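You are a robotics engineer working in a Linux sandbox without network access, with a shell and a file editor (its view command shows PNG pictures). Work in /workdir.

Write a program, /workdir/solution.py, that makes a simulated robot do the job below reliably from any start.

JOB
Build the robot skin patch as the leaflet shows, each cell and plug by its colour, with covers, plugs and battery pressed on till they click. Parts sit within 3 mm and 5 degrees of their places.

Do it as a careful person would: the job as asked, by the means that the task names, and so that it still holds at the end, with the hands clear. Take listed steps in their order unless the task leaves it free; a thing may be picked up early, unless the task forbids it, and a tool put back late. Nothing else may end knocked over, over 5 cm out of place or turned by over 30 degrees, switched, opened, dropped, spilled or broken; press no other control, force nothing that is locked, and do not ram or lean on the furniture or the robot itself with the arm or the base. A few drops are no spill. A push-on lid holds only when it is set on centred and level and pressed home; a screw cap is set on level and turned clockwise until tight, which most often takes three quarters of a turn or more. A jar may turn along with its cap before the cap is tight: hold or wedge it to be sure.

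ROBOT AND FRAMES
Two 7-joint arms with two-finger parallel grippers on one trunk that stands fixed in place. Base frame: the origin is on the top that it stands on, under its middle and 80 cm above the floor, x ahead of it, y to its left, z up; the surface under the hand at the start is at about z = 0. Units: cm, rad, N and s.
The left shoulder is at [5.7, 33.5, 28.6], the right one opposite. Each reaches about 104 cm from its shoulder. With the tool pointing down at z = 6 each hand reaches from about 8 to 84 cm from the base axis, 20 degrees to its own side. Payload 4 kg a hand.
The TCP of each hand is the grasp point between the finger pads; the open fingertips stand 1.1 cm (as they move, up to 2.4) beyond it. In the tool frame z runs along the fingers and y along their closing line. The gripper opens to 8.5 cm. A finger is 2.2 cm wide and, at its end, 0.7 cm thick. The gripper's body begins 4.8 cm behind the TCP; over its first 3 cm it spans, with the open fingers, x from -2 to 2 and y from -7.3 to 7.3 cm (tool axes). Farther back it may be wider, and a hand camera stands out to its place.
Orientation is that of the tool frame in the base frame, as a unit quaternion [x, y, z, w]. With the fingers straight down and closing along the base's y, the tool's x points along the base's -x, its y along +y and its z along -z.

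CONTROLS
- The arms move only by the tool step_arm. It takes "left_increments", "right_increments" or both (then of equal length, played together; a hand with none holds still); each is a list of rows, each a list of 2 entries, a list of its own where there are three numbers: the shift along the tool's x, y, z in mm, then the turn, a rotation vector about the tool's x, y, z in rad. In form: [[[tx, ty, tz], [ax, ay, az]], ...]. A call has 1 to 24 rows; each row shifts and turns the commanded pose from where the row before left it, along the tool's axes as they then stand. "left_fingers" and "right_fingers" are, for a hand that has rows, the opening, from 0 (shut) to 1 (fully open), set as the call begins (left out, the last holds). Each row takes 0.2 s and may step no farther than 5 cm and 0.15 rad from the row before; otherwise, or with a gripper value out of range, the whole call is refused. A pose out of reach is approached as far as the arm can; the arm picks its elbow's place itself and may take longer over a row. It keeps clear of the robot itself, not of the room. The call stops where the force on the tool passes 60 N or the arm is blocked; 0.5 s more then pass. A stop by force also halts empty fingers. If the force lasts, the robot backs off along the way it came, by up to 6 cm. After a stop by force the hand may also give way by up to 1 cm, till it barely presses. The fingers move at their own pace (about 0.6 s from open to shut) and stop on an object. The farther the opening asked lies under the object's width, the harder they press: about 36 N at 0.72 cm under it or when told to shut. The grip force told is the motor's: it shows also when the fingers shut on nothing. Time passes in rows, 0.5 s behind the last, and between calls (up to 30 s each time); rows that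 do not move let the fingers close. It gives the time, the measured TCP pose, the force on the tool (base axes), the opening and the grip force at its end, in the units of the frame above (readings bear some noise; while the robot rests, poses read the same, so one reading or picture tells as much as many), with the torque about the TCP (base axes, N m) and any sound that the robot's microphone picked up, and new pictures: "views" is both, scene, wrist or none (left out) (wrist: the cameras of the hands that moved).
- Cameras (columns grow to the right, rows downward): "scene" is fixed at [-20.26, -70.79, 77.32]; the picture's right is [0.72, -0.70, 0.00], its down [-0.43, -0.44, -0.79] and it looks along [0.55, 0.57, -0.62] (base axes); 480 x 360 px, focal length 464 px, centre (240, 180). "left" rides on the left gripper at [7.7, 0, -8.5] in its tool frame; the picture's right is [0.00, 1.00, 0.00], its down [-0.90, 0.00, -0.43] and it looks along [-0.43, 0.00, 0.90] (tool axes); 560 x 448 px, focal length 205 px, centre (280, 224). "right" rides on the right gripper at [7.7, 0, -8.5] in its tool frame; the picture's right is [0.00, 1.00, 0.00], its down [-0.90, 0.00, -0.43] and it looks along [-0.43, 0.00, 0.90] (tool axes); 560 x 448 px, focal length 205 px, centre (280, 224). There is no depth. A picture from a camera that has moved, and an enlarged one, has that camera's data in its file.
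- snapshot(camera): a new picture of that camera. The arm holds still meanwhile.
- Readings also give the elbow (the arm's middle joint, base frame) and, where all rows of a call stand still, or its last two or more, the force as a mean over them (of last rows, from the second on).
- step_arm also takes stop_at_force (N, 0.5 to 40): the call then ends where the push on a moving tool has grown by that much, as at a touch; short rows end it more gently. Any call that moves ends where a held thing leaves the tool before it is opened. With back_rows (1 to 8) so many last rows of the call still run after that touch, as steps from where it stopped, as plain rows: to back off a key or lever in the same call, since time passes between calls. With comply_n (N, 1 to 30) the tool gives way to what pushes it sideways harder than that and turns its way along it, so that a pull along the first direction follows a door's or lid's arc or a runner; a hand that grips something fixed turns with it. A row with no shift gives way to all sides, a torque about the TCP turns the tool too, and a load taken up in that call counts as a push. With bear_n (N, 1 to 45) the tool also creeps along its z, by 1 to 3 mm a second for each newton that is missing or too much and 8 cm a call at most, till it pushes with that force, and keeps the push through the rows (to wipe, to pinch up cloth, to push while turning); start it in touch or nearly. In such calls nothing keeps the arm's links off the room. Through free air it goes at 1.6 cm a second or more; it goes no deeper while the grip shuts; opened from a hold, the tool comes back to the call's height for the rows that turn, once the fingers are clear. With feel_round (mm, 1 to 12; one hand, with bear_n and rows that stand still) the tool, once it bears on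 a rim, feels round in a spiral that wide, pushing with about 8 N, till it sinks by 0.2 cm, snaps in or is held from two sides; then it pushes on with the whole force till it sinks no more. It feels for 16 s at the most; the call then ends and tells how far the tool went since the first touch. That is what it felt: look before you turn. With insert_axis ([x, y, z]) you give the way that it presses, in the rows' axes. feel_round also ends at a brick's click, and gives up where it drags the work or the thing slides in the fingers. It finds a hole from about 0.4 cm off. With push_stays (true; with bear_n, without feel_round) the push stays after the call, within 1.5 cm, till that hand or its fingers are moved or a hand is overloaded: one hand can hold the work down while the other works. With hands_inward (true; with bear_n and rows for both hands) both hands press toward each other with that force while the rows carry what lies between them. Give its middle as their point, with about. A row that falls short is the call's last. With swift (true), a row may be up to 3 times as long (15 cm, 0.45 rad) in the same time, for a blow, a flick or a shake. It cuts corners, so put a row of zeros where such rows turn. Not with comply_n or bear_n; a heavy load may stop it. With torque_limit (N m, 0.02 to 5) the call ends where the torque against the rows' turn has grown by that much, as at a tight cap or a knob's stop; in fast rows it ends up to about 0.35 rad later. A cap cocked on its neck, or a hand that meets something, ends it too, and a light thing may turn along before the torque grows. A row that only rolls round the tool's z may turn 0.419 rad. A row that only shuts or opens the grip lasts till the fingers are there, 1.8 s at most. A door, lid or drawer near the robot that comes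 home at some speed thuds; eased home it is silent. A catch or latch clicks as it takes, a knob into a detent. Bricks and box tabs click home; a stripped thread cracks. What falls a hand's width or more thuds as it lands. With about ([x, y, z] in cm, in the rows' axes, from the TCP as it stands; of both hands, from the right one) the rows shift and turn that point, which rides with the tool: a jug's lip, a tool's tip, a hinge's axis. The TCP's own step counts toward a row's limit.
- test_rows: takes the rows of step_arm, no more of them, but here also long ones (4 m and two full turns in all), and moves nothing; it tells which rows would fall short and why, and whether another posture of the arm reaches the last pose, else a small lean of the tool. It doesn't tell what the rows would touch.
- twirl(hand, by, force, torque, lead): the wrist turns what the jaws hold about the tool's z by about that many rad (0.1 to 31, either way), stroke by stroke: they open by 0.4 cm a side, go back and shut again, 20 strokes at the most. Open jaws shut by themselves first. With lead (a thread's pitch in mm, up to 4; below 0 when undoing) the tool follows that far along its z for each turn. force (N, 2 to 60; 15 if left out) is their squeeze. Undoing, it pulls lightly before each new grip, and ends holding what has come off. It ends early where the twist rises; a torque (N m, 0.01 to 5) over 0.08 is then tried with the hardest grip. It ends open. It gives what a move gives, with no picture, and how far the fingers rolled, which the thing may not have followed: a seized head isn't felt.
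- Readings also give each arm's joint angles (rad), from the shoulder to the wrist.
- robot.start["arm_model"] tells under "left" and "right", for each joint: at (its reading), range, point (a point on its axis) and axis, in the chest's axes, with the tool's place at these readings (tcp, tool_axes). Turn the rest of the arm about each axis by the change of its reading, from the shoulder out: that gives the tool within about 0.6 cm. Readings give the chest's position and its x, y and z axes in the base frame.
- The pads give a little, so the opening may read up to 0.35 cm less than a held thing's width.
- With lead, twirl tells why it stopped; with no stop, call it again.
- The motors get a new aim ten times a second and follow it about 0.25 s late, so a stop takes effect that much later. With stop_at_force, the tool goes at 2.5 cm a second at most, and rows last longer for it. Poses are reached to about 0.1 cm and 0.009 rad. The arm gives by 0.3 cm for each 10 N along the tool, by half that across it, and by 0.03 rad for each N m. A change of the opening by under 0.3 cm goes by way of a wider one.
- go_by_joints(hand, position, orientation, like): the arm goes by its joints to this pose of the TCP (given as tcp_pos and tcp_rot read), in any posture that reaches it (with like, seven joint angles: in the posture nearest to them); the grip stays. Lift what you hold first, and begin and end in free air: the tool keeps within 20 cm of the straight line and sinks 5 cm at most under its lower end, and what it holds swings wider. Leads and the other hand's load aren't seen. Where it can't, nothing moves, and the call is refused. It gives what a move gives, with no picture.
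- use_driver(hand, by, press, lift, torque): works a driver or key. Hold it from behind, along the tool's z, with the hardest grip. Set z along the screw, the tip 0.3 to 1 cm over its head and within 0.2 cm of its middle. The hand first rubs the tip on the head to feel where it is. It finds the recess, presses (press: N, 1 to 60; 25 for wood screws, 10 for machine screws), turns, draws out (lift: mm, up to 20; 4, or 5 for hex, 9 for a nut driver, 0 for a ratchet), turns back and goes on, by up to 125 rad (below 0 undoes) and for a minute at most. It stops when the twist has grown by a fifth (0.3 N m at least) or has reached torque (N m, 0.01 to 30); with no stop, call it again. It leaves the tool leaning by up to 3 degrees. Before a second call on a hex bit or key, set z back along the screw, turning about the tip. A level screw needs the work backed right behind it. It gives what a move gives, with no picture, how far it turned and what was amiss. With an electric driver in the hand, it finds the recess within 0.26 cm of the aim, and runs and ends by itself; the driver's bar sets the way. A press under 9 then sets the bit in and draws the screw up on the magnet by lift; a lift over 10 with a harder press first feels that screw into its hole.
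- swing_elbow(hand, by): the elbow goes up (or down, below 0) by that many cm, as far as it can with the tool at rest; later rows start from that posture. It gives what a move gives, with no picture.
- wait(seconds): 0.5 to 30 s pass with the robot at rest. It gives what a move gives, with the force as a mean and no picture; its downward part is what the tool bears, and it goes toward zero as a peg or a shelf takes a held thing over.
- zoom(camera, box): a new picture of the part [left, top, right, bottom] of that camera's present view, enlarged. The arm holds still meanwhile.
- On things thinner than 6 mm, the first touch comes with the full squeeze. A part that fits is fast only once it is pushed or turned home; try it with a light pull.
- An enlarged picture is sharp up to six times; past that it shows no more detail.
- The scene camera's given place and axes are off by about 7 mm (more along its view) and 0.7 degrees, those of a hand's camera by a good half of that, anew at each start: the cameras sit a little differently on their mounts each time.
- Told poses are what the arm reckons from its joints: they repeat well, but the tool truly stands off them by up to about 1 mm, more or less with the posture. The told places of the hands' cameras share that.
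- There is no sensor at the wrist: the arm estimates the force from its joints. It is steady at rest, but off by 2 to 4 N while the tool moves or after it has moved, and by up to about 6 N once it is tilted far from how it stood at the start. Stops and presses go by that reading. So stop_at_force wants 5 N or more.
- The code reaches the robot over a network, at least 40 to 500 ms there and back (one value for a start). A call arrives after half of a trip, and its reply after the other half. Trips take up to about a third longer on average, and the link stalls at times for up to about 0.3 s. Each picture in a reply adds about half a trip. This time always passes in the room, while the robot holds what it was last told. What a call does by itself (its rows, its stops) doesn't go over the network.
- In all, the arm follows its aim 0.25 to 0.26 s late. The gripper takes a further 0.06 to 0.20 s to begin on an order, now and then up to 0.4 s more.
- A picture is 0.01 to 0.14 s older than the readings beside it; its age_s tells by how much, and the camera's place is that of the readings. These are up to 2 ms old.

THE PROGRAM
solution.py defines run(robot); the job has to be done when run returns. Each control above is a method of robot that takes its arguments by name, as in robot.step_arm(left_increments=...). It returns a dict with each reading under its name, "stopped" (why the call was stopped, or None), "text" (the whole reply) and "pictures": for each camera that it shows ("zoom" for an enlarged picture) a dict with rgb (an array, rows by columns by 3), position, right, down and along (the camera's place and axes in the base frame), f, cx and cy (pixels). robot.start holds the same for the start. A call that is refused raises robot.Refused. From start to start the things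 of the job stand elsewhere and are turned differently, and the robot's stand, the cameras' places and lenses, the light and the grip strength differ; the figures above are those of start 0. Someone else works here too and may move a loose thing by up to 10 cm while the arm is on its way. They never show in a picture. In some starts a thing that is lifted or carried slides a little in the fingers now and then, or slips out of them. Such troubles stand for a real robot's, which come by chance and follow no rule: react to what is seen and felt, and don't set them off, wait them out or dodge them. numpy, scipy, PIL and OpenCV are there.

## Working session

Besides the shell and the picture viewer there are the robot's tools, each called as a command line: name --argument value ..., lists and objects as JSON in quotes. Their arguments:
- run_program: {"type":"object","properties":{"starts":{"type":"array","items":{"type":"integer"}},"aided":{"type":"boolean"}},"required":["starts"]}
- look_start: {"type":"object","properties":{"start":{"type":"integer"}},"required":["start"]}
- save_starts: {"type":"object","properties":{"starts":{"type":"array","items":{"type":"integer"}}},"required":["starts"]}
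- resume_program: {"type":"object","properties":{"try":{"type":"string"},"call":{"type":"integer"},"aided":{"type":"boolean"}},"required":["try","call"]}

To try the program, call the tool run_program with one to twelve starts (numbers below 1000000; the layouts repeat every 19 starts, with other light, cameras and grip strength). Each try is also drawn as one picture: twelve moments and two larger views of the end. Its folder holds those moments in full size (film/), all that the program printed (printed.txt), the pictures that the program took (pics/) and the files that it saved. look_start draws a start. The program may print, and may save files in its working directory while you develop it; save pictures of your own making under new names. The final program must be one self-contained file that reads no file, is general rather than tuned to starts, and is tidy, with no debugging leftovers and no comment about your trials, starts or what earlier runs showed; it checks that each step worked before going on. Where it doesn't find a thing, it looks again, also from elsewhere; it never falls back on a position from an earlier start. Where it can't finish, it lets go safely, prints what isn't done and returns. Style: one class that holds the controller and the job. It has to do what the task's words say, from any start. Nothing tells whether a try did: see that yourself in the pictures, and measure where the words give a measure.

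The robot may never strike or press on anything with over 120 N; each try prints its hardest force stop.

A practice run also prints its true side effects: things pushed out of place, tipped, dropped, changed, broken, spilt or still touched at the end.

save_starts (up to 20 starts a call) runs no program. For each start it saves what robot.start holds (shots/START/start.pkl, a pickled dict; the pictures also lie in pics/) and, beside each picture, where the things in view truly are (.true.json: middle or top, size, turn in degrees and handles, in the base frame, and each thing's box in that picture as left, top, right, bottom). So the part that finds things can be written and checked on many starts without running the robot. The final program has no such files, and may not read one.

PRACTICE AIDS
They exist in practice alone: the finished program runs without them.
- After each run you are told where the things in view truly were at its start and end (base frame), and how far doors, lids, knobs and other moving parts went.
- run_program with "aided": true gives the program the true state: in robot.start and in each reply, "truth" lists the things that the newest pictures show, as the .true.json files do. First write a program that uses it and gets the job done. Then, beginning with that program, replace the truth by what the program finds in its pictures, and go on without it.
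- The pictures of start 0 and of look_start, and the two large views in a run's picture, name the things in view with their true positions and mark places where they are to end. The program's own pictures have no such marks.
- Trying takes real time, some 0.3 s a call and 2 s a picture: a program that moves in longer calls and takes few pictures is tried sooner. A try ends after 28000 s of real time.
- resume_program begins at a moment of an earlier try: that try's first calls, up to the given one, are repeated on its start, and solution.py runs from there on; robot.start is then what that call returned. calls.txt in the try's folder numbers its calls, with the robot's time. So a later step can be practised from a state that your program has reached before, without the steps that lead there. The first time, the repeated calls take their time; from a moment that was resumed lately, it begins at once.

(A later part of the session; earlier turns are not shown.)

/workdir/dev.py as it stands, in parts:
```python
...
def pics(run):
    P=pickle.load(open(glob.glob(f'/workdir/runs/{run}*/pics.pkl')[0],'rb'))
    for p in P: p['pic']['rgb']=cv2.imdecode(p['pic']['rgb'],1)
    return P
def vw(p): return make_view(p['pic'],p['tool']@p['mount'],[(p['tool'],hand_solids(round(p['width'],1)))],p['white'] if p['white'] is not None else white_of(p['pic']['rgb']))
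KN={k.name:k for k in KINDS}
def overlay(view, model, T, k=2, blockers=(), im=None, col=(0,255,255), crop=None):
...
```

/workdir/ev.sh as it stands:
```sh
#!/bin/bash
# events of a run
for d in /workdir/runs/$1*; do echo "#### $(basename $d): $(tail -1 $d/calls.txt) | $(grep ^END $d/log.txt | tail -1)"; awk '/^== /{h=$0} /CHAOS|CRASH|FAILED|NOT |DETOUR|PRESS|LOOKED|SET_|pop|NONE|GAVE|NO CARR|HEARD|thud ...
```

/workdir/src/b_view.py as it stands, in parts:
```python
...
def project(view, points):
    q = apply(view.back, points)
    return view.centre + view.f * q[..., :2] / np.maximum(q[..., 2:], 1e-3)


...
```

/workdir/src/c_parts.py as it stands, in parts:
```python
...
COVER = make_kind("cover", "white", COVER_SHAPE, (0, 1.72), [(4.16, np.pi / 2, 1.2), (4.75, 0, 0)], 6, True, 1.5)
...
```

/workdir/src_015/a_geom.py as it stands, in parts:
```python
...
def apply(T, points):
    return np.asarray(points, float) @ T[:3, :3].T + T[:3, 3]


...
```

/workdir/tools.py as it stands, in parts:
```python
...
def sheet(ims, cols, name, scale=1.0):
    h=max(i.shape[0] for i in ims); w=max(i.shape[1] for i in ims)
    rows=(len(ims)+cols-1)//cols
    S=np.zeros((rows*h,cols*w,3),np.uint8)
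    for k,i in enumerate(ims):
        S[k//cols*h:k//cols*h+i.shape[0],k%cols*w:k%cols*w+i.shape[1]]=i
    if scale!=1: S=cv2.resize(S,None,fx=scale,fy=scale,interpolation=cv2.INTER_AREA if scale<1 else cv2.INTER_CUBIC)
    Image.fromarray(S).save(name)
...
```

```bash
cd /workdir && ./ev.sh 016_start33 150; ./ev.sh 016_start37 150
```

```text
#### 016_start33: 840 1907.3 s step_arm | END yellow plug True try 3 cpu 491 real 3245
== green cell [1.6, 0.0] c72
  CHAOS green cell at [30.8, 15.2, 5.1] tilt 0 oncarrier [-23.7, 6.3]
  TRAVEL FAILED [27.26, -10.62, 9.54] tilt 0.0 yaw -53.9 [0.8, 0.3, 0.3, 2.3, -0.2, 0.6, 0.6]
  CARRY NONE
  LOOKED AROUND [30.8, 15.2, 8.0]
  SET_DOWN
== green cell [1.6, 0.0] c93
  DETOUR right 8.4 w3.4 pick [30.95, 18.35, 3.54] tilt 27.1 yaw 87.3 place [31.24, 22.53, 2.89] tilt 63.0 yaw 80.0 level 0>1
  SET_DOWN
== green cell [-9.6, 0.0] c186
  CHAOS green cell at [26.0, 28.1, 6.1] tilt 9 oncarrier [-37.0, 2.9]
  TRAVEL FAILED [26.31, 0.19, 9.71] tilt 9.0 yaw -53.9 [0.2, 0.2, 0.2, 2.4, -0.3, 0.7, 0.6]
  CARRY NONE
  LOOKED AROUND [26.0, 28.2, 9.1]
  SET_DOWN
== green cell [-9.6, 0.0] c207
  DETOUR left 5.4 w3.0 pick [35.62, 39.22, 2.73] tilt 35.5 yaw 35.4 place [31.04, 33.17, 3.91] tilt 59.4 yaw -55.5 level -1>0
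  PICK FAILED
== green cell [-9.6, 0.0] c218
  DETOUR left 5.4 w3.0 pick [33.76, 40.06, 2.76] tilt 36.3 yaw 95.1 place [31.04, 33.17, 3.91] tilt 59.4 yaw -55.5 level -1>0
  PICK FAILED
== purple cell [-6.8, -4.8] c229
    c241 l t536.7 13 [22.67, -1.04, 9.33] F[-0.5, 0.8, -2.5] w0.0  STOP stopped in row 13 (left hand): the held thing left the tool 
  TRAVEL FAILED [21.55, -2.78, 9.54] tilt 0.0 yaw -53.9 [1.1, 0.5, -0.1, 2.0, 0.1, 0.6, -0.3]
  CARRY NONE
  LOOKED AROUND [22.7, -1.0, 7.0]
  SET_DOWN
== orange cell [-1.2, -4.8] c270
    c282 l t626.0 18 [26.01, -0.6, 8.7] F[-1.0, -0.4, -1.3] w0.0  STOP stopped in row 16 (left hand): the held thing left the tool 
  TRAVEL FAILED [22.14, -8.35, 9.54] tilt 0.0 yaw -53.9 [1.0, 0.5, 0.0, 2.0, -0.0, 0.7, -0.3]
  CARRY NONE
  LOOKED AROUND [25.9, -0.6, 6.3]
  SET_DOWN
== green cell [-9.6, 0.0] c313
  DETOUR left 5.8 w3.0 pick [34.18, 35.91, 2.77] tilt 35.8 yaw -83.4 place [31.04, 29.83, 3.91] tilt 59.4 yaw 55.5 level -1>0
  SET_DOWN
== green cell [-9.6, 0.0] c331
  DETOUR left 2.2 w3.0 pick [31.16, 31.51, 4.14] tilt 30.1 yaw 89.8 place [30.59, 32.53, 4.16] tilt 30.0 yaw -30.0 level 0>0
  SET_DOWN
== green cell [-9.6, 0.0] c349
  DETOUR right 7.8 w3.4 pick [31.5, 30.56, 3.3] tilt 36.0 yaw -30.1 place [30.62, 30.43, 3.11] tilt 54.0 yaw 120.0 level 0>1
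  SET_DOWN
== cover [-1.2, 4.8] c445
  CHAOS cover at [31.5, -10.5, 6.8] tilt 0 oncarrier [1.8, 4.4]
  TRAVEL FAILED [32.07, -7.37, 9.7] tilt 9.0 yaw 5.9 [0.4, 0.5, -0.3, 2.0, 0.0, 0.8, -0.6]
  CARRY NONE
  LOOKED AROUND [31.6, -10.5, 9.8]
  SET_DOWN
== cover [-1.2, 4.8] c466
  seat FAILED togo [-0.1, -0.19, 1.45] clicks 2
  seat FAILED togo [-0.12, 0.3, 1.51] clicks 2
  seat FAILED togo [0.11, 0.05, 1.46] clicks 2
  TRAVEL FAILED [32.99, -28.5, 8.77] tilt 0.3 yaw 30.3 [-0.0, 0.4, -0.2, 2.4, 0.2, 0.4, 0.2]
  CARRY NONE
  LOOKED AROUND [33.0, -28.5, 6.5]
  SET_DOWN
== cover [-1.2, 4.8] c517
  CHAOS cover at [33.3, -7.3, 7.6] tilt 41 oncarrier [-1.2, 7.1]
  TRAVEL FAILED [32.07, -7.37, 9.7] tilt 9.0 yaw 5.9 [0.7, 0.5, 0.0, 1.9, -0.1, 0.9, -0.5]
  CARRY NONE
  LOOKED AROUND [31.7, -7.4, 10.3]
  SET_DOWN
== cover [-6.8, 4.8] c539
  PICK FAILED
== cover [-6.8, -4.8] c594
  CHAOS cover at [22.5, -5.7, 7.0] tilt 0 oncarrier [-3.8, -4.1]
  TRAVEL FAILED [21.46, -2.84, 9.63] tilt 0.0 yaw 5.9 [1.2, 0.3, 0.2, 2.2, -0.1, 0.6, -0.8]
  CARRY NONE
  LOOKED AROUND [22.5, -5.7, 10.0]
  SET_DOWN
== cover [-1.2, 4.8] c658
    c669 r t1537.4 3 [42.36, -6.39, 4.68] F[1.6, 0.8, 1.1] w0.0  STOP stopped in row 3 (right hand): the held thing left the tool 
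  PICK FAILED
== cover [-1.2, 4.8] c671
  PICK FAILED
== yellow plug [9.2, 2.6] c753
  CHAOS yellow plug at [29.7, -1.6, 6.1] tilt 36 oncarrier [-8.2, 3.9]
  TRAVEL FAILED [31.68, -16.53, 10.79] tilt 45.0 yaw 51.1 [0.2, 0.9, -1.1, 1.7, -2.5, -1.2, 2.7]
  CARRY NONE
  LOOKED AROUND [29.7, -1.6, 9.0]
  SET_DOWN
== yellow plug [9.2, 2.6] c780
  DETOUR right 0.8 w1.7 pick [28.48, -2.94, 5.91] tilt 0.2 yaw 126.0 place [30.0, 10.5, 3.69] tilt 0.0 yaw 90.0 level 0>0
  SET_DOWN
== black plug [9.2, 6.0] c820
CRASH Traceback (most recent call last):
    r=o(s,*a,**k); _ctx.pop()
#### 016_start37: 776 1778.5 s zoom | END black plug False try 1 cpu 516 real 2934
== purple cell [-4.0, 0.0] c51
  CHAOS purple cell at [30.0, 35.5, 6.2] tilt 57 oncarrier [-31.2, -0.6]
  TRAVEL FAILED [29.84, 8.84, 9.54] tilt 0.0 yaw -60.8 [-0.3, 0.3, -0.4, 2.4, 0.2, 0.5, 0.9]
  CARRY NONE
  LOOKED AROUND [30.8, 33.7, 8.0]
  SET_DOWN
== green cell [1.6, 0.0] c96
  CHAOS green cell at [29.7, 3.2, 7.2] tilt 0 oncarrier [1.6, -0.1]
  TRAVEL FAILED [29.76, 3.24, 9.54] tilt 0.0 yaw -60.8 [0.5, 0.5, -0.6, 2.0, 0.4, 0.8, -0.2]
  CARRY NONE
  LOOKED AROUND [29.7, 3.2, 10.2]
  SET_DOWN
== green cell [1.6, 0.0] c117
  seat FAILED togo [0.07, 0.33, 0.72] clicks 0
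  CARRY NONE
  SET_DOWN
== green cell [1.6, 0.0] c150
  seat FAILED togo [-0.19, -0.22, 1.8] clicks 0
  seat FAILED togo [-0.09, -0.21, 0.69] clicks 0
  CARRY NONE
  CARRY NONE
  CARRY NONE
  CARRY NONE
  CARRY NONE
  CARRY NONE
  CARRY NONE
  CARRY NONE
  CARRY NONE
  CARRY NONE
  SET_DOWN
== orange cell [-1.2, 4.8] c191
  CHAOS orange cell at [40.4, 40.4, 5.8] tilt 36 oncarrier [-36.1, 9.9]
  TRAVEL FAILED [34.65, 5.96, 9.54] tilt 0.0 yaw -60.8 [0.1, 0.6, 0.4, 1.9, -0.2, 1.0, -1.4]
  CARRY NONE
  LOOKED AROUND [40.5, 39.1, 8.5]
  SET_DOWN
== orange cell [-1.2, 4.8] c214
  CHAOS orange cell at [34.0, 13.0, 6.2] tilt 29 oncarrier [-8.5, 3.9]
  TRAVEL FAILED [34.65, 5.96, 9.54] tilt 0.0 yaw -60.8 [0.4, 0.4, -0.3, 2.1, 0.2, 0.7, 0.2]
  CARRY NONE
  LOOKED AROUND [34.7, 12.0, 8.8]
  SET_DOWN
== green cell [-6.8, 4.8] c259
  CHAOS green cell at [36.4, 27.7, 5.7] tilt 41 oncarrier [-23.3, 5.9]
  TRAVEL FAILED [34.73, 11.56, 9.54] tilt 0.0 yaw -60.8 [0.0, 0.4, -0.2, 2.2, 0.1, 0.6, 0.3]
  CARRY NONE
  LOOKED AROUND [37.7, 26.9, 8.1]
  SET_DOWN
== green cell [-9.6, 0.0] c304
  CHAOS green cell at [29.1, 21.7, 7.2] tilt 48 oncarrier [-17.3, -1.3]
  TRAVEL FAILED [29.92, 14.44, 9.54] tilt 0.0 yaw -60.8 [0.3, 0.3, -0.2, 2.3, 0.1, 0.6, 0.3]
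  CARRY NONE
  LOOKED AROUND [30.2, 20.3, 9.4]
  SET_DOWN
== purple cell [-6.8, -4.8] c374
  CHAOS purple cell at [26.7, 14.1, 6.8] tilt 0 oncarrier [-9.2, -3.2]
  TRAVEL FAILED [25.03, 11.71, 9.54] tilt 0.0 yaw -60.8 [0.6, 0.3, -0.2, 2.3, 0.1, 0.6, 0.2]
  CARRY NONE
  LOOKED AROUND [26.7, 14.1, 9.8]
  SET_DOWN
== orange cell [-1.2, -4.8] c419
  CHAOS orange cell at [24.4, 7.1, 7.4] tilt 28 oncarrier [-2.5, -5.6]
  TRAVEL FAILED [24.95, 6.11, 9.54] tilt 0.0 yaw -60.8 [0.8, 0.3, -0.2, 2.1, 0.1, 0.7, 0.0]
  CARRY NONE
  LOOKED AROUND [24.9, 6.1, 10.2]
  SET_DOWN
== hub [9.2, 2.8] c616
  CHAOS hub at [31.3, -5.6, 6.8] tilt 8 oncarrier [10.2, 1.7]
  TRAVEL FAILED [31.48, -4.49, 9.71] tilt 27.0 yaw 178.3 [1.0, 0.4, -0.2, 2.3, 0.9, 0.6, 0.9]
  CARRY NONE
  LOOKED AROUND [31.3, -5.6, 9.8]
  SET_DOWN
== red plug [9.2, -0.8] c664
  CHAOS red plug at [25.4, 19.7, 7.2] tilt 30 oncarrier [-15.0, -5.5]
  TRAVEL FAILED [29.13, -4.96, 11.05] tilt 18.0 yaw -60.8 [0.5, 0.3, 0.0, 2.3, -0.1, 0.7, -0.0]
  CARRY NONE
  LOOKED AROUND [26.6, 19.2, 9.5]
  SET_DOWN
== red plug [9.2, -0.8] c687
  DETOUR NONE
== red plug [9.2, -0.8] c691
  DETOUR NONE
== black plug [9.2, 6.0] c717
  CHAOS black plug at [36.6, -2.2, 8.8] tilt 52 oncarrier [7.3, 8.2]
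  TRAVEL FAILED [36.33, -4.64, 11.05] tilt 18.0 yaw -15.8 [0.9, 0.7, 0.2, 1.5, -0.3, 1.3, -0.3]
  CARRY NONE
  LOOKED AROUND [34.7, -1.6, 11.6]
  SET_DOWN
== black plug [9.2, 6.0] c739
SURVEYED ('left', 28, -4)
SURVEYED ('right', 28, -4)
SURVEYED ('right', 22, 7)
CRASH Traceback (most recent call last):
    r=o(s,*a,**k); _ctx.pop()
    r=o(s,*a,**k); _ctx.pop()
    r=o(s,*a,**k); _ctx.pop()
```

```bash
cd /workdir && cat show.py dev.py rp.py ed.py; ls runs | tail -14; ls runs/016_start35
```

```text
import sys
from dev import *
run=sys.argv[1]; idx=list(map(int,sys.argv[3:])); P=pics(run); ims=[]
for i in idx:
    p=P[i]; v=vw(p); im=np.clip(255*(v.tones/255.)**.7,0,255).astype(np.uint8)
    fits=[f for f in p.get('fits',[]) if f[2] in KN]
    items=[(KN[max(fits,key=lambda f:f[1])[2]],max(fits,key=lambda f:f[1])[0])] if fits else []
    for q in P[i:i+2]:
        if 'found' in q and (q is p or q['state']['n']>1 and 'found' not in p): items+=[(KN[n],T) for n,T,s in q['found']]; break
    for k,T in items: overlay(v,k.model,T,1,im=im)
    cv2.putText(im,str(i),(5,20),0,.7,(255,255,0),2); ims.append(im)
sheet(ims,min(len(ims),4 if len(ims)>6 else 3),'v.png',float(sys.argv[2]))
import pickle, sys, time
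from tools import *
def srcs(*names):
    return ''.join(open('/workdir/src/'+n+'.py').read() for n in names)
exec(srcs('a_geom','b_view','c_parts','d_find','e_plan'))
CAMERA_MOUNT = pose([7.7, 0, -8.45], [-0.349, -0.349, 1.543])
def mk(pic, corr=np.eye(4), width=None, white=None): return make_view(pic,camera_pose(pic)@corr,[(camera_pose(pic)@inv(CAMERA_MOUNT),[] if width is None else hand_solids(round(width,1)))],white_of(pic['rgb']) if white is None else white)
def pics(run):
    P=pickle.load(open(glob.glob(f'/workdir/runs/{run}*/pics.pkl')[0],'rb'))
    for p in P: p['pic']['rgb']=cv2.imdecode(p['pic']['rgb'],1)
    return P
def vw(p): return make_view(p['pic'],p['tool']@p['mount'],[(p['tool'],hand_solids(round(p['width'],1)))],p['white'] if p['white'] is not None else white_of(p['pic']['rgb']))
KN={k.name:k for k in KINDS}
def overlay(view, model, T, k=2, blockers=(), im=None, col=(0,255,255), crop=None):
    if im is None: im=cv2.resize(np.clip(255*(view.tones/255.)**.7,0,255).astype(np.uint8),None,fx=k,fy=k,interpolation=cv2.INTER_CUBIC)
    s=scan_edges(view,model,T,0.05,list(blockers))
    if s:
        for p in project(view,apply(T,s.points)): cv2.circle(im,(int((p[0]*k-.5)*16),int((p[1]*k-.5)*16)),12,col,-1,cv2.LINE_AA,4)
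    if crop and s:
        p=project(view,apply(T,s.points))*k; c=(p.min(0)+p.max(0))/2
        im=cv2.getRectSubPix(im,(crop,crop),(float(int(c[0]))-.5,float(int(c[1]))-.5))
    return im
def bundle(views, build, params, T, free, stiff=None, rounds=3, reach=.12, slack=.05, blockers=()):
    """fit shape parameters and pose; each view gets a small free offset"""
    params=dict(params)
    n=len(views); off=np.zeros((n,3))
    for r in range(rounds):
        m=build(**params)
        sc=[scan_edges(v,m,shifted(T,o),reach,list(blockers)) for v,o in zip(views,off)]
        base=m.edges[:,:3]; D=[]
        for k in free:
            e=build(**{**params,k:params[k]+1e-5}).edges[:,:3]
            if e.shape!=base.shape: e=2*base-build(**{**params,k:params[k]-1e-5}).edges[:,:3]
            D.append((e-base)/1e-5)
        D=np.array(D)
        x=np.zeros(6+3*n+len(free)); x[6:6+3*n]=off.ravel()
        for w in np.geomspace(reach/2,.012,5):
            def ms(x):
                T2=T@pose(x[:3],x[3:6]); out=[]
                for i,s in enumerate(sc):
                    s.points=base[s.index]+np.tensordot(x[6+3*n:],D[:,s.index],1)
                    out.append(misses(s,shifted(T2,x[6+3*i:9+3*i])))
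                return np.vstack(out)
            M=ms(x); W=np.vstack([s.weights for s in sc])*np.exp(-.5*(M/w)**2); W/=W.sum(1,keepdims=True)+.15
            x=least_squares(lambda x:np.r_[(ms(x)*np.sqrt(W)).ravel()/.03,x[6:6+3*n]/slack,x[6+3*n:]/.3],x).x
        T=T@pose(x[:3],x[3:6]); off=x[6:6+3*n].reshape(n,3)
        for k,d in zip(free,x[6+3*n:]): params[k]+=d
    return params,T,off
L=pickle.load(open('/workdir/runs/007_start0/exp1.pkl','rb'))
"""replay logged take_ins with the present code: python rp.py RUN[:i,j,..] ... ; prints differences to the logged result"""
from t11 import *
from multiprocessing import Pool
def desc(n,T,s): return f"{n} {np.round(apply(T,KN[n].middle),1)} t{np.degrees(np.arccos(np.clip(T[2,2],-1,1))):.0f} s{s:.2f}"
def replay(P,i):
    st=P[i]['state']; b=builder({**st,'loose':[x for x in st['old'] if not(x[0]=='black plug' and x[2]<.45 and 'focus' not in st)]},P[i]['hand']); old=list(b.loose)
    views=[vw(p) for p in P[i-st['n']+1:i+1]]; focus=st.get('focus')
    if 'focus' not in st and st['n']==2: focus=on_level(views[0],np.array(views[0].tones.shape[1::-1])/2,1.5)
    b.take_in(views,focus)
    return b,[p for p in b.loose if not any(p is q for q in old)],views
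def one(a):
    run,idx=a; P=pics(run); out=[]; tt=[]
    S=[i for i,p in enumerate(P) if 'state' in p]
    for i in (S[::idx] if isinstance(idx,int) else idx):
        t=time.process_time(); b,new,_=replay(P,i); tt.append(time.process_time()-t); st=P[i]['state']
        now=[(p.kind.name,p.pose,p.score) for p in b.loose]
        same=lambda a,c:a[0]==c[0] and np.linalg.norm(apply(a[1],KN[a[0]].middle)-apply(c[1],KN[a[0]].middle))<.6 and level_of(a[1])==level_of(c[1])
        plus=[desc(*a) for a in now if not any(same(a,c) for c in st['loose'])]; minus=[desc(*a) for a in st['loose'] if not any(same(a,c) for c in now) and not(a[0]=='black plug' and a[2]<.45)]
        if ALL: out.append(f"{run} {i} {tt[-1]:.0f}s "+'; '.join(desc(p.kind.name,p.pose,p.score) for p in new))
        elif plus or minus: out.append(f"{run} {i} n{st['n']} +{plus} -{minus}")
    return '\n'.join(out+[f"{run} n={len(tt)} cpu {sum(tt):.0f} max {max(tt):.0f}"])
ALL='-a' in sys.argv
if __name__=='__main__':
    jobs=[]
    for a in sys.argv[1:]:
        if a=='-a': continue
        r,_,x=a.partition(':'); jobs.append((r,1 if not x else int(x[1:]) if x[0]=='/' else list(map(int,x.split(',')))))
    with Pool(2) as p:
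        for o in p.imap(one,jobs): print(o,flush=True)
def sub(path, old, new, count=1):
    path='/workdir/src/'+path+'.py'; s=open(path).read(); assert s.count(old)>=1, (path, old); open(path,'w').write(s.replace(old,new,count))
def span(path, start, end, new):
    """replace from the line that starts with start up to (not including) the one that starts with end"""
    path='/workdir/src/'+path+'.py'; s=open(path).read(); a=s.index(start); b=s.index(end,a+1) if end else len(s)
    open(path,'w').write(s[:a]+new+s[b:])
015_start30
015_start9
016_start31
016_start32
016_start33
016_start34
016_start35
016_start36
016_start37
016_start38
016_start39
016_start40
016_start41
016_start42
calls.txt
film
film.png
log.txt
pics
pics.pkl
printed.txt
solution.py
```

```bash
cd /workdir && ./ev.sh 016_start39 130 | grep -v "TRAVEL F\|CARRY NONE\|SET_DOWN" | tail -32; ./ev.sh 016_start41 130| grep -v "TRAVEL F\|CARRY NONE\|SET_DOWN" | tail -32; ./ev.sh 016_start42 130| grep -v "TRAVEL F\|CARRY NONE\|SET_DOWN" | tail -32
```

```text
  LOOKED AROUND [35.4, -44.9, 8.1]
== cover [-1.2, -4.8] c612
    c624 r t1171.8 15 [25.97, -7.31, 9.59] F[-0.5, 0.0, 0.6] w0.0  STOP stopped in row 15 (right hand): the held thing left the to
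  LOOKED AROUND [26.0, -7.3, 6.9]
== cover [-1.2, -4.8] c630
  CHAOS cover at [24.2, -11.0, 5.2] tilt 0 oncarrier [-2.4, -11.4]
  LOOKED AROUND [24.2, -11.0, 8.2]
== cover [-1.2, -4.8] c651
  seat FAILED togo [0.24, 0.25, 1.3] clicks 6
  seat FAILED togo [0.24, 0.22, 1.27] clicks 6
  seat FAILED togo [-0.19, 0.33, 1.29] clicks 6
== cover [-1.2, -4.8] c703
  seat FAILED togo [-0.06, 0.13, 1.28] clicks 6
  seat FAILED togo [-0.03, -0.18, 1.29] clicks 6
  seat FAILED togo [-0.24, 0.14, 1.26] clicks 6
== cover [-1.2, -4.8] c757
  seat FAILED togo [-0.08, 0.08, 1.28] clicks 6
  seat FAILED togo [-0.12, 0.15, 1.23] clicks 6
    c793 r t1586.8 2 [25.33, -4.33, 10.53] F[0.3, 0.0, 0.0] w0.0  STOP stopped in row 2 (right hand): the held thing left the tool
  LOOKED AROUND [25.2, -4.4, 7.4]
== cover [-1.2, -4.8] c799
  DETOUR right 4.2 w4.16 pick [27.06, -13.0, 2.8] tilt 46.5 yaw -64.0 place [29.45, -14.78, 4.8] tilt 45.5 yaw -10.0 level -1>0
== cover [-1.2, -4.8] c820
  DETOUR left 13.6 w4.16 pick [32.32, -15.47, 4.5] tilt 45.6 yaw -46.9 place [30.0, -14.36, 3.02] tilt 54.0 yaw -90.0 level 0>1
== cover [-1.2, -4.8] c838
  CHAOS cover at [26.2, -6.8, 6.5] tilt 0 oncarrier [-0.3, -7.3]
  LOOKED AROUND [26.2, -6.9, 9.6]
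== cover [-1.2, -4.8] c861
SURVEYED ('right', 28, -4)
CRASH Traceback (most recent call last):
    r=o(s,*a,**k); _ctx.pop()
    r=o(s,*a,**k); _ctx.pop()
== cover [-9.6, 0.0] c381
  CHAOS cover at [28.6, -22.7, 7.0] tilt 6 oncarrier [9.8, 5.5]
  LOOKED AROUND [28.5, -20.4, 9.7]
== cover [-1.2, -4.8] c424
  PICK FAILED
== cover [-9.6, 0.0] c458
  LOOKED AROUND [32.8, -45.7, 1.4]
== hub [9.2, 2.8] c487
  CHAOS hub at [24.3, -24.2, 6.4] tilt 8 oncarrier [11.7, 1.5]
  LOOKED AROUND [24.3, -24.2, 9.5]
== hub [9.2, 2.8] c508
  LOOKED AROUND [25.0, -26.8, 0.2]
== hub [9.2, 2.8] c516
  LOOKED AROUND [25.1, -26.4, 1.0]
== hub [9.2, 2.8] c524
  LOOKED AROUND [25.0, -26.4, 0.9]
== hub [9.2, 2.8] c532
  LOOKED AROUND [25.1, -26.5, 0.9]
== hub [9.2, 2.8] c540
  LOOKED AROUND [25.0, -26.4, 0.8]
== hub [9.2, 2.8] c550
  LOOKED AROUND [25.1, -26.4, 0.9]
== hub [9.2, 2.8] c558
  DETOUR NONE
== hub [9.2, 2.8] c562
  DETOUR NONE
== hub [9.2, 2.8] c566
  DETOUR NONE
== hub [9.2, 2.8] c570
  DETOUR NONE
== hub [9.2, 2.8] c574
  DETOUR NONE
  LOOKED AROUND [27.3, -12.2, 9.8]
== hub [9.2, 2.8] c415
  CHAOS hub at [29.2, -22.3, 5.8] tilt 7 oncarrier [14.9, -2.2]
  LOOKED AROUND [29.2, -22.4, 8.9]
== hub [9.2, 2.8] c436
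  CHAOS hub at [30.5, -21.4, 5.6] tilt 10 oncarrier [14.0, -1.0]
  LOOKED AROUND [30.6, -21.5, 8.6]
== battery [9.2, -6.8] c548
== battery [9.2, -6.8] c570
  CHAOS battery at [24.0, -40.4, 5.3] tilt 1 oncarrier [32.6, -8.9]
  LOOKED AROUND [24.0, -40.4, 8.3]
== battery [9.2, -6.8] c594
  CHAOS battery at [24.4, -35.7, 5.9] tilt 25 oncarrier [28.2, -8.2]
  LOOKED AROUND [24.7, -34.7, 8.3]
== battery [9.2, -6.8] c616
  DETOUR NONE
== battery [9.2, -6.8] c620
  DETOUR NONE
== battery [9.2, -6.8] c624
  DETOUR NONE
== battery [9.2, -6.8] c628
  DETOUR NONE
== battery [9.2, -6.8] c632
  DETOUR NONE
== battery [9.2, -6.8] c636
  DETOUR NONE
== battery [9.2, -6.8] c640
  DETOUR NONE
== battery [9.2, -6.8] c644
  DETOUR NONE
== battery [9.2, -6.8] c648
  DETOUR NONE
```

```bash
cd /workdir && python show.py 016_start35 0.8 83 84 85 86 87 88
```

```text
(no output)
```

View /workdir/v.png

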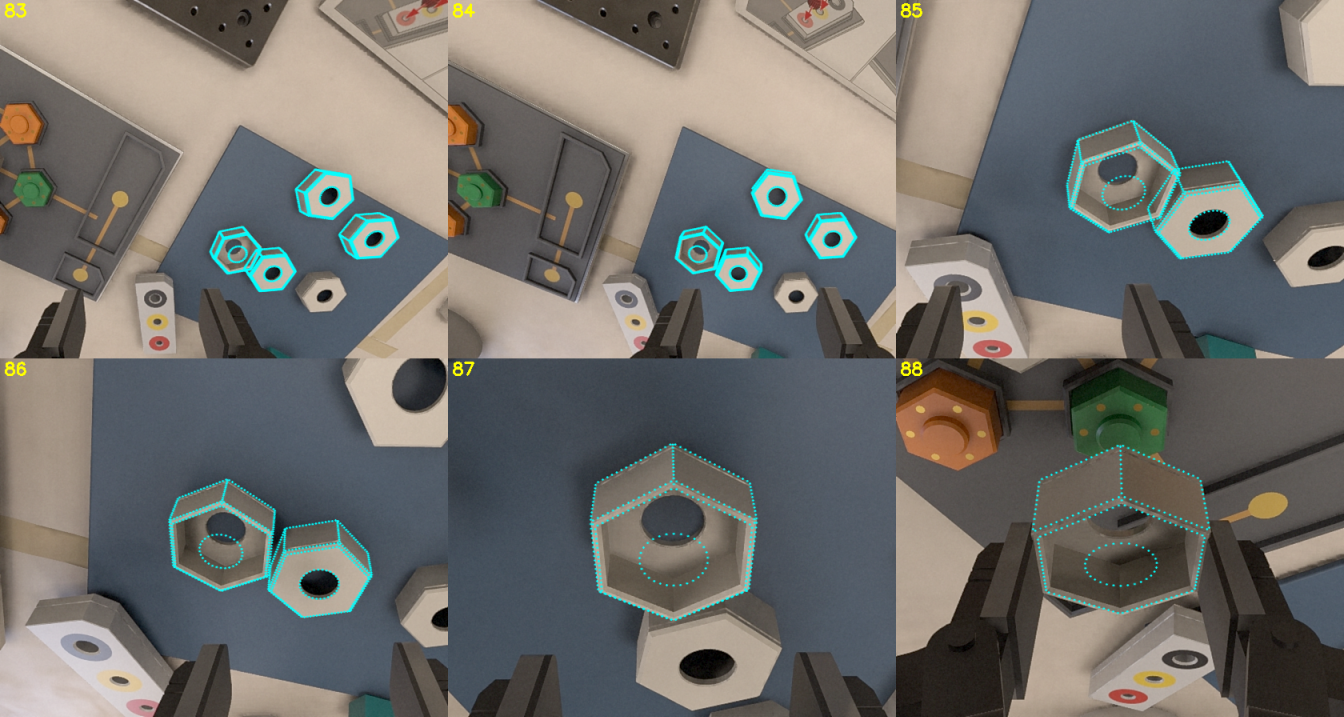

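```bash
cd /workdir && cat > t19.py <<'E'
from dev import *
P=pics('016_start35')
ims=[]
for i in (87,88):
    v=vw(P[i]); im=np.clip(255*(v.tones/255.)**.6,0,255).astype(np.uint8)
    f=max([f for f in P[i]['fits'] if f[2]=='cover'],key=lambda f:f[1])
    c=project(v,apply(f[0],COVER.middle)); print(f[0].round(2),f[1],im.shape)
    ims.append(cv2.resize(cv2.getRectSubPix(im,(300,300),tuple(map(float,c))),None,fx=2.2,fy=2.2,interpolation=cv2.INTER_CUBIC))
sheet(ims,2,'v.png',1)
E
OMP_NUM_THREADS=1 python t19.py
```

```text
[[  0.95   0.31  -0.    26.02]
 [ -0.31   0.95   0.   -25.49]
 [  0.    -0.     1.     0.63]
 [  0.     0.     0.     1.  ]] 0.6320740788980075 (448, 560, 3)
[[ 8.40e-01  5.40e-01  1.00e-02  2.33e+01]
 [-5.40e-01  8.40e-01 -1.00e-02 -4.61e+00]
 [-1.00e-02  1.00e-02  1.00e+00  6.28e+00]
 [ 0.00e+00  0.00e+00  0.00e+00  1.00e+00]] 0.45588175830346833 (448, 560, 3)
```

View /workdir/v.png

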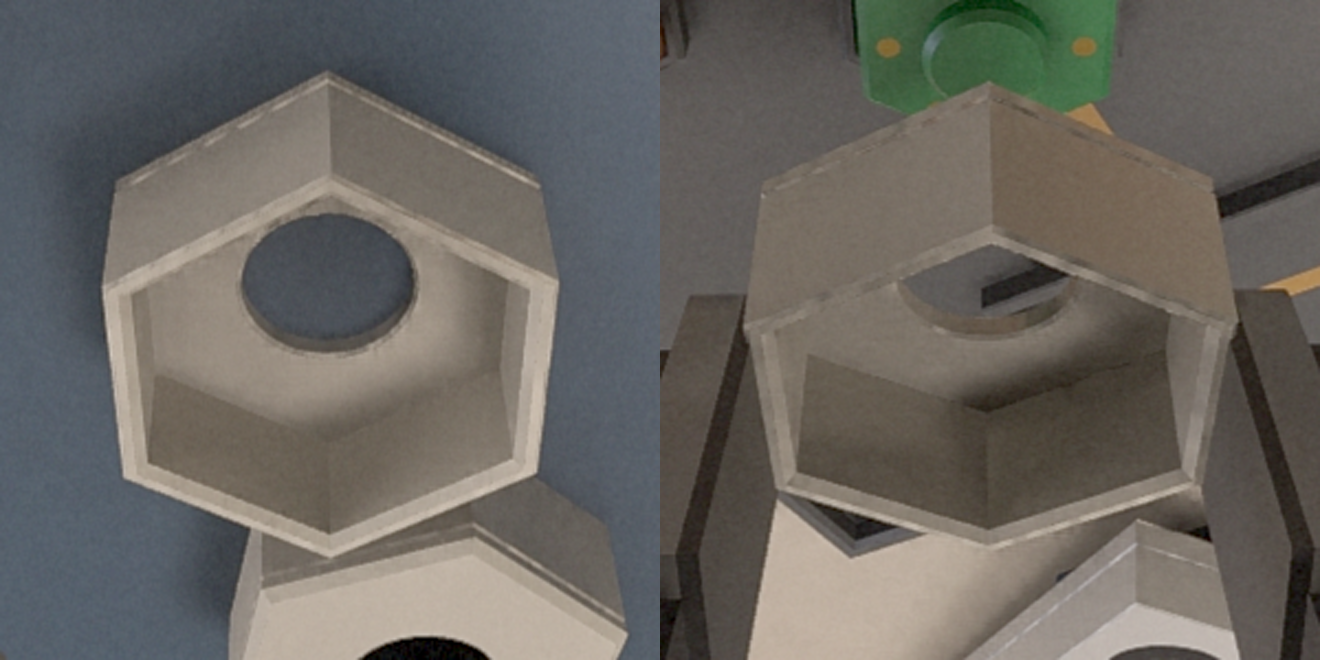

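```bash
cd /workdir && for s in 31 32; do echo "## $s"; awk '/^== cover/{p=1} p' runs/016_start$s/log.txt | grep -v "^    c.* [lr] t\|fit " | awk '/zoom #/{z=$3; next} {print z, $0}' | grep -v "TRAVEL\|CARRY\|SET_DOWN\|plan \|SURVEYED" | cut -c1-210 | head -60; done
```

```text
## 31
 == cover [-4.0, 0.0] c480
#125   seen cover [37.9, -50.7, 0.7] t5 s0.46
#130   seat ok togo [-0.03, -0.03, -0.02] clicks 1
#130 END cover True try 1 cpu 262 real 1904
#130 == cover [1.6, 0.0] c504
#132   seen cover [30.7, -18.0, 1.7] t1 s0.50
#136   seat ok togo [-0.04, 0.0, 0.02] clicks 2
#136 END cover True try 1 cpu 269 real 1982
#136 == cover [-1.2, 4.8] c525
#138   seen cover [38.1, -18.1, 1.6] t1 s0.53
#142   seat ok togo [0.01, 0.12, -0.05] clicks 3
#142 END cover True try 1 cpu 280 real 2067
#142 == cover [-6.8, 4.8] c546
#144   seen cover [32.2, -26.0, 1.5] t0 s0.66; cover [30.6, -32.1, 1.5] t0 s0.65
#148   seat ok togo [-0.06, -0.08, -0.1] clicks 4
#148 END cover True try 1 cpu 286 real 2132
#148 == cover [-9.6, 0.0] c567
#150   seen battery [27.8, -39.1, 1.7] t1 s0.58; cover [30.6, -32.1, 1.6] t0 s0.59
#151   CHAOS cover at [30.9, 4.0, 6.7] tilt 2 oncarrier [-3.7, -0.1]
#153   seen black plug [26.8, 16.0, 0.2] t89 s0.52
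#153   LOOKED AROUND [30.9, 4.0, 9.7]
#153 END cover False try 1 cpu 329 real 2240
#153 == cover [-9.6, 0.0] c588
#155   seen cover [38.1, -25.1, 1.5] t4 s0.53
#159   seat ok togo [-0.0, 0.03, -0.01] clicks 5
#159 END cover True try 2 cpu 332 real 2327
#159 == cover [-6.8, -4.8] c610
#161   seen cover [39.8, -32.6, 1.5] t2 s0.48
#165   seat ok togo [-0.04, -0.01, -0.09] clicks 6
#165 END cover True try 1 cpu 342 real 2397
#165 == cover [-1.2, -4.8] c631
#170   seen hub [20.7, -20.1, 1.6] t2 s0.51; battery [27.6, -39.0, 1.7] t8 s0.50; black plug [26.7, 15.9, 0.8] t89 s0.54
#175   seen yellow plug [19.3, 24.0, 0.9] t98 s0.51; red plug [28.4, 37.0, 1.5] t88 s0.48; black plug [26.8, 15.9, 0.8] t89 s0.58; holder [23.8, 38.5, 1.0] t0 s0.39; holder [24.0, 31.4, 1.0] t0 s0.50; holder [2
#180   seen yellow plug [19.4, 24.1, 0.9] t101 s0.49; red plug [28.3, 37.1, 1.5] t88 s0.46; black plug [26.9, 16.0, 0.9] t91 s0.68; holder [23.9, 38.6, 1.0] t0 s0.39; holder [23.9, 31.4, 1.0] t0 s0.54; holder [
#185   seen hub [20.8, -20.1, 1.6] t0 s0.51; battery [27.8, -38.9, 2.0] t5 s0.50
#190   seen battery [27.6, -39.1, 1.8] t3 s0.45; black plug [49.4, -40.6, 1.6] t4 s0.35
#195   seen yellow plug [19.4, 24.0, 1.0] t97 s0.57; red plug [28.3, 37.0, 1.5] t89 s0.55; black plug [26.9, 15.9, 1.0] t92 s0.59; holder [23.9, 38.2, 1.0] t0 s0.40; holder [24.0, 31.3, 1.1] t0 s0.51; holder [2
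#195 END cover False try 1 cpu 658 real 3099
#195 == cover [-1.2, -4.8] c700
#200   seen yellow plug [19.4, 24.0, 1.0] t98 s0.51; red plug [28.4, 37.0, 1.6] t90 s0.52; black plug [26.9, 16.0, 0.9] t89 s0.59; holder [24.0, 38.2, 1.0] t0 s0.40; holder [24.0, 31.4, 1.1] t0 s0.56; holder [2
#205   seen hub [20.8, -20.1, 1.7] t1 s0.50; battery [27.6, -38.9, 1.5] t7 s0.53
#205 CRASH Traceback (most recent call last):
#205   File "solution.py", line 1518, in run
#205     try: _run(robot)
#205          ~~~~^^^^^^^
#205   File "solution.py", line 1450, in run
#205     builder.build()
#205     ~~~~~~~~~~~~~^^
#205   File "solution.py", line 1429, in build
#205     self.fill(slot)
#205     ~~~~~~~~~^^^^^^
#205   File "solution.py", line 1465, in w
#205     def w(s,*a,**k): return fn(o,s,*a,**k)
#205                             ~~^^^^^^^^^^^^
#205   File "solution.py", line 1484, in fn
#205     r=o(s,*a,**k); _ctx.pop()
#205   File "solution.py", line 1372, in fill
#205     part = self.choose(slot)
#205   File "solution.py", line 1164, in choose
#205     self.search([slot])
## 32
 == cover [-4.0, 0.0] c542
#160   seen cover [30.7, -23.0, 1.5] t0 s0.63; cover [30.7, -30.0, 1.5] t0 s0.64
#161   CHAOS cover at [31.5, -0.6, 7.3] tilt 0 oncarrier [-4.1, -0.0]
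#163   seen black plug [24.7, 11.4, 2.0] t0 s0.49
#163   LOOKED AROUND [31.5, -0.6, 10.2]
#163 END cover False try 1 cpu 478 real 2264
#163 == cover [-4.0, 0.0] c563
#165   seen cover [38.2, -23.0, 1.5] t0 s0.62; cover [38.2, -30.1, 1.5] t0 s0.65
#169   seat ok togo [-0.01, 0.07, 1.79] clicks 1
#169 END cover True try 2 cpu 494 real 2357
#169 == cover [1.6, 0.0] c584
#171   seen cover [27.1, -37.6, 1.5] t0 s0.60; cover [30.7, -30.0, 1.5] t0 s0.59
#172   CHAOS cover at [29.7, -27.2, 5.6] tilt 27 oncarrier [22.7, -1.7]
#174   seen cover [38.2, -37.0, 1.5] t1 s0.55; cover [38.2, -30.0, 1.6] t1 s0.52; cover [27.2, -37.6, 1.5] t1 s0.61; cover [28.8, -27.8, 1.5] t2 s0.59
#174   LOOKED AROUND [30.8, -27.0, 8.2]
#174 END cover False try 1 cpu 522 real 2447
#174 == cover [1.6, 0.0] c606
#176   seen cover [28.8, -27.8, 1.5] t4 s0.55
#181   seat ok togo [-0.09, -0.05, -0.05] clicks 2
#181 END cover True try 2 cpu 532 real 2518
#181 == cover [-1.2, 4.8] c629
#183   seen cover [38.2, -30.0, 1.4] t0 s0.64
#184   CHAOS cover at [36.1, -19.4, 5.7] tilt 40 oncarrier [15.0, 4.6]
#186   seen cover [38.2, -37.0, 1.5] t0 s0.58; cover [30.4, -17.9, 1.9] t34 s0.56
#186   LOOKED AROUND [37.4, -18.5, 8.2]
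#186 END cover False try 1 cpu 564 real 2624
#186 == cover [-1.2, 4.8] c651
#188   seen cover [30.4, -17.9, 1.9] t35 s0.57
#192   seat FAILED togo [-0.45, 0.18, 1.48] clicks 2
#195   seat FAILED togo [-0.19, -0.2, 1.49] clicks 2
#198   seat FAILED togo [-0.13, -0.22, 1.48] clicks 2
#199 END cover False try 2 cpu 590 real 2940
#199 == cover [-1.2, 4.8] c701
#201   seen cover [30.1, -24.1, 1.6] t0 s0.59
#205   seat FAILED togo [-0.07, 0.16, 1.46] clicks 2
#208   seat FAILED togo [-0.11, -0.21, 1.5] clicks 2
#211   seat FAILED togo [-0.4, 0.16, 1.49] clicks 2
#212 END cover False try 3 cpu 609 real 3202
#212 == cover [-6.8, 4.8] c751
#214   seen cover [30.1, -24.1, 1.5] t0 s0.62
#218   seat FAILED togo [-0.12, -0.06, 1.47] clicks 2
#218 CRASH Traceback (most recent call last):
#218   File "solution.py", line 1518, in run
#218     try: _run(robot)
#218          ~~~~^^^^^^^
#218   File "solution.py", line 1450, in run
#218     builder.build()
#218     ~~~~~~~~~~~~~^^
#218   File "solution.py", line 1429, in build
#218     self.fill(slot)
#218     ~~~~~~~~~^^^^^^
#218   File "solution.py", line 1465, in w
#218     def w(s,*a,**k): return fn(o,s,*a,**k)
#218                             ~~^^^^^^^^^^^^
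#218   File "solution.py", line 1484, in fn
#218     r=o(s,*a,**k); _ctx.pop()
#218   File "solution.py", line 1385, in fill
#218     elif not self.insert(slot, move.place):
#218              ~~~~~~~~~~~^^^^^^^^^^^^^^^^^^
#218   File "solution.py", line 1313, in insert
```

```bash
cd /workdir && cat > lg.sh <<'E'
#!/bin/bash
# lg.sh RUN FROMCALL [lines] [width]
awk -v n=$2 '/^== /{c=substr($NF,2)+0; if(c>=n)p=1} p' runs/$1/log.txt | grep -v "^    c.* [lr] t\|fit " | awk '/zoom #/{z=$3; next} {print z, $0}' | grep -v "TRAVEL\|CARRY\|SET_DOWN\|plan \|SURVEYED\|File\|~\|\^" | cut -c1-${4:-190} | head -${3:-20}
E
chmod +x lg.sh; ./lg.sh 016_start39 838 10; ./lg.sh 016_start41 487 14; ./lg.sh 016_start42 594 8; ./lg.sh 016_start37 664 26
```

```text
 == cover [-1.2, -4.8] c838
#223   seen cover [30.0, -16.5, 1.5] t0 s0.62
#224   CHAOS cover at [26.2, -6.8, 6.5] tilt 0 oncarrier [-0.3, -7.3]
#226   seen 
#226   LOOKED AROUND [26.2, -6.9, 9.6]
#226 END cover False try 9 cpu 391 real 3151
#226 == cover [-1.2, -4.8] c861
#231   seen battery [26.2, -39.8, 1.6] t0 s0.67
#233 CRASH Traceback (most recent call last):
#233     try: _run(robot)
 == hub [9.2, 2.8] c487
#143   seen hub [18.4, -35.9, 1.5] t0 s0.52; holder [16.4, -23.8, 2.4] t0 s0.26
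#144   CHAOS hub at [24.3, -24.2, 6.4] tilt 8 oncarrier [11.7, 1.5]
#146   seen hub [25.0, -26.8, 0.2] t11 s0.37
#146   LOOKED AROUND [24.3, -24.2, 9.5]
#146 END hub False try 1 cpu 321 real 1892
#146 == hub [9.2, 2.8] c508
#148   seen holder [16.5, -22.5, 2.4] t0 s0.26
#150   seen hub [25.1, -26.4, 1.0] t13 s0.40
#150   LOOKED AROUND [25.0, -26.8, 0.2]
#150 END hub False try 2 cpu 369 real 2042
#150 == hub [9.2, 2.8] c516
#152   seen 
#154   seen hub [25.0, -26.4, 0.9] t13 s0.39
 == battery [9.2, -6.8] c594
#170   seen battery [24.6, -40.5, 1.5] t0 s0.68
#171   CHAOS battery at [24.4, -35.7, 5.9] tilt 25 oncarrier [28.2, -8.2]
#173   seen battery [22.5, -38.5, 2.0] t11 s0.44
#173   LOOKED AROUND [24.7, -34.7, 8.3]
#173 END battery False try 3 cpu 294 real 2009
#173 == battery [9.2, -6.8] c616
#175   seen battery [22.9, -38.7, 2.0] t91 s0.64
 == red plug [9.2, -0.8] c664
#186   seen red plug [24.6, 39.7, 2.5] t0 s0.60; black plug [24.0, 33.0, 2.5] t0 s0.61; yellow plug [24.0, 36.5, 2.5] t1 s0.58; holder [23.8, 43.5, 1.0] t0 s0.32
#187   CHAOS red plug at [25.4, 19.7, 7.2] tilt 30 oncarrier [-15.0, -5.5]
#189   seen black plug [23.8, 32.9, 2.4] t0 s0.63; holder [24.0, 29.4, 1.0] t0 s0.40; holder [23.8, 43.7, 1.0] t0 s0.41; red plug [32.8, 18.4, 0.8] t88 s0.47; holder [24.3, 35.7, 1.0] t0 s0.
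#189   LOOKED AROUND [26.6, 19.2, 9.5]
#189 END red plug False try 1 cpu 439 real 2690
#189 == red plug [9.2, -0.8] c687
#191   seen red plug [32.9, 18.4, 0.8] t97 s0.43
#191   DETOUR NONE
#191 END red plug False try 2 cpu 449 real 2732
#191 == red plug [9.2, -0.8] c691
#193   seen red plug [32.8, 18.4, 0.8] t91 s0.47
#193   DETOUR NONE
#193 END red plug False try 3 cpu 458 real 2760
#193 == yellow plug [9.2, 2.6] c695
#195   seen yellow plug [24.0, 36.5, 2.5] t1 s0.63; black plug [24.0, 32.9, 2.5] t0 s0.69
#199   seat ok togo [-0.03, -0.07, 0.21] clicks 8
#199 END yellow plug True try 1 cpu 463 real 2833
#199 == black plug [9.2, 6.0] c717
#201   seen black plug [23.9, 32.9, 2.3] t0 s0.57; holder [24.1, 29.5, 1.0] t0 s0.31; holder [24.3, 36.5, 1.0] t0 s0.26
#202   CHAOS black plug at [36.6, -2.2, 8.8] tilt 52 oncarrier [7.3, 8.2]
#204   seen 
#204   LOOKED AROUND [34.7, -1.6, 11.6]
#204 END black plug False try 1 cpu 516 real 2934
#204 == black plug [9.2, 6.0] c739
#209   seen red plug [32.9, 18.4, 1.0] t88 s0.53; holder [23.9, 43.3, 1.0] t0 s0.35; holder [24.0, 29.5, 1.0] t0 s0.43; holder [23.9, 36.4, 1.0] t0 s0.52
```

```bash
cd /workdir && cat > show2.py <<'E'
import sys
from dev import *
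ims=[]
for a in sys.argv[2:]:
    run,_,x=a.partition(':'); P=pics(run)
    for i in map(int,x.split(',')):
        p=P[i]; v=vw(p); im=np.clip(255*(v.tones/255.)**.7,0,255).astype(np.uint8)
        fits=[f for f in p.get('fits',[]) if f[2] in KN]
        items=[(KN[max(fits,key=lambda f:f[1])[2]],max(fits,key=lambda f:f[1])[0])] if fits else []
        for q in P[i:i+2]:
            if 'found' in q and (q is p or q['state']['n']>1 and 'found' not in p): items+=[(KN[n],T) for n,T,s in q['found']]; break
        for k,T in items: overlay(v,k.model,T,1,im=im)
        cv2.putText(im,run[-2:]+':'+str(i),(5,20),0,.7,(255,255,0),2); ims.append(im)
sheet(ims,min(len(ims),4 if len(ims)>6 else 3),'v.png',float(sys.argv[1]))
E
OMP_NUM_THREADS=1 python show2.py 0.72 016_start39:225,226 016_start41:149,150 016_start42:174,175 016_start37:190,191,203,204 016_start31:152,153
```

```text
(no output)
```

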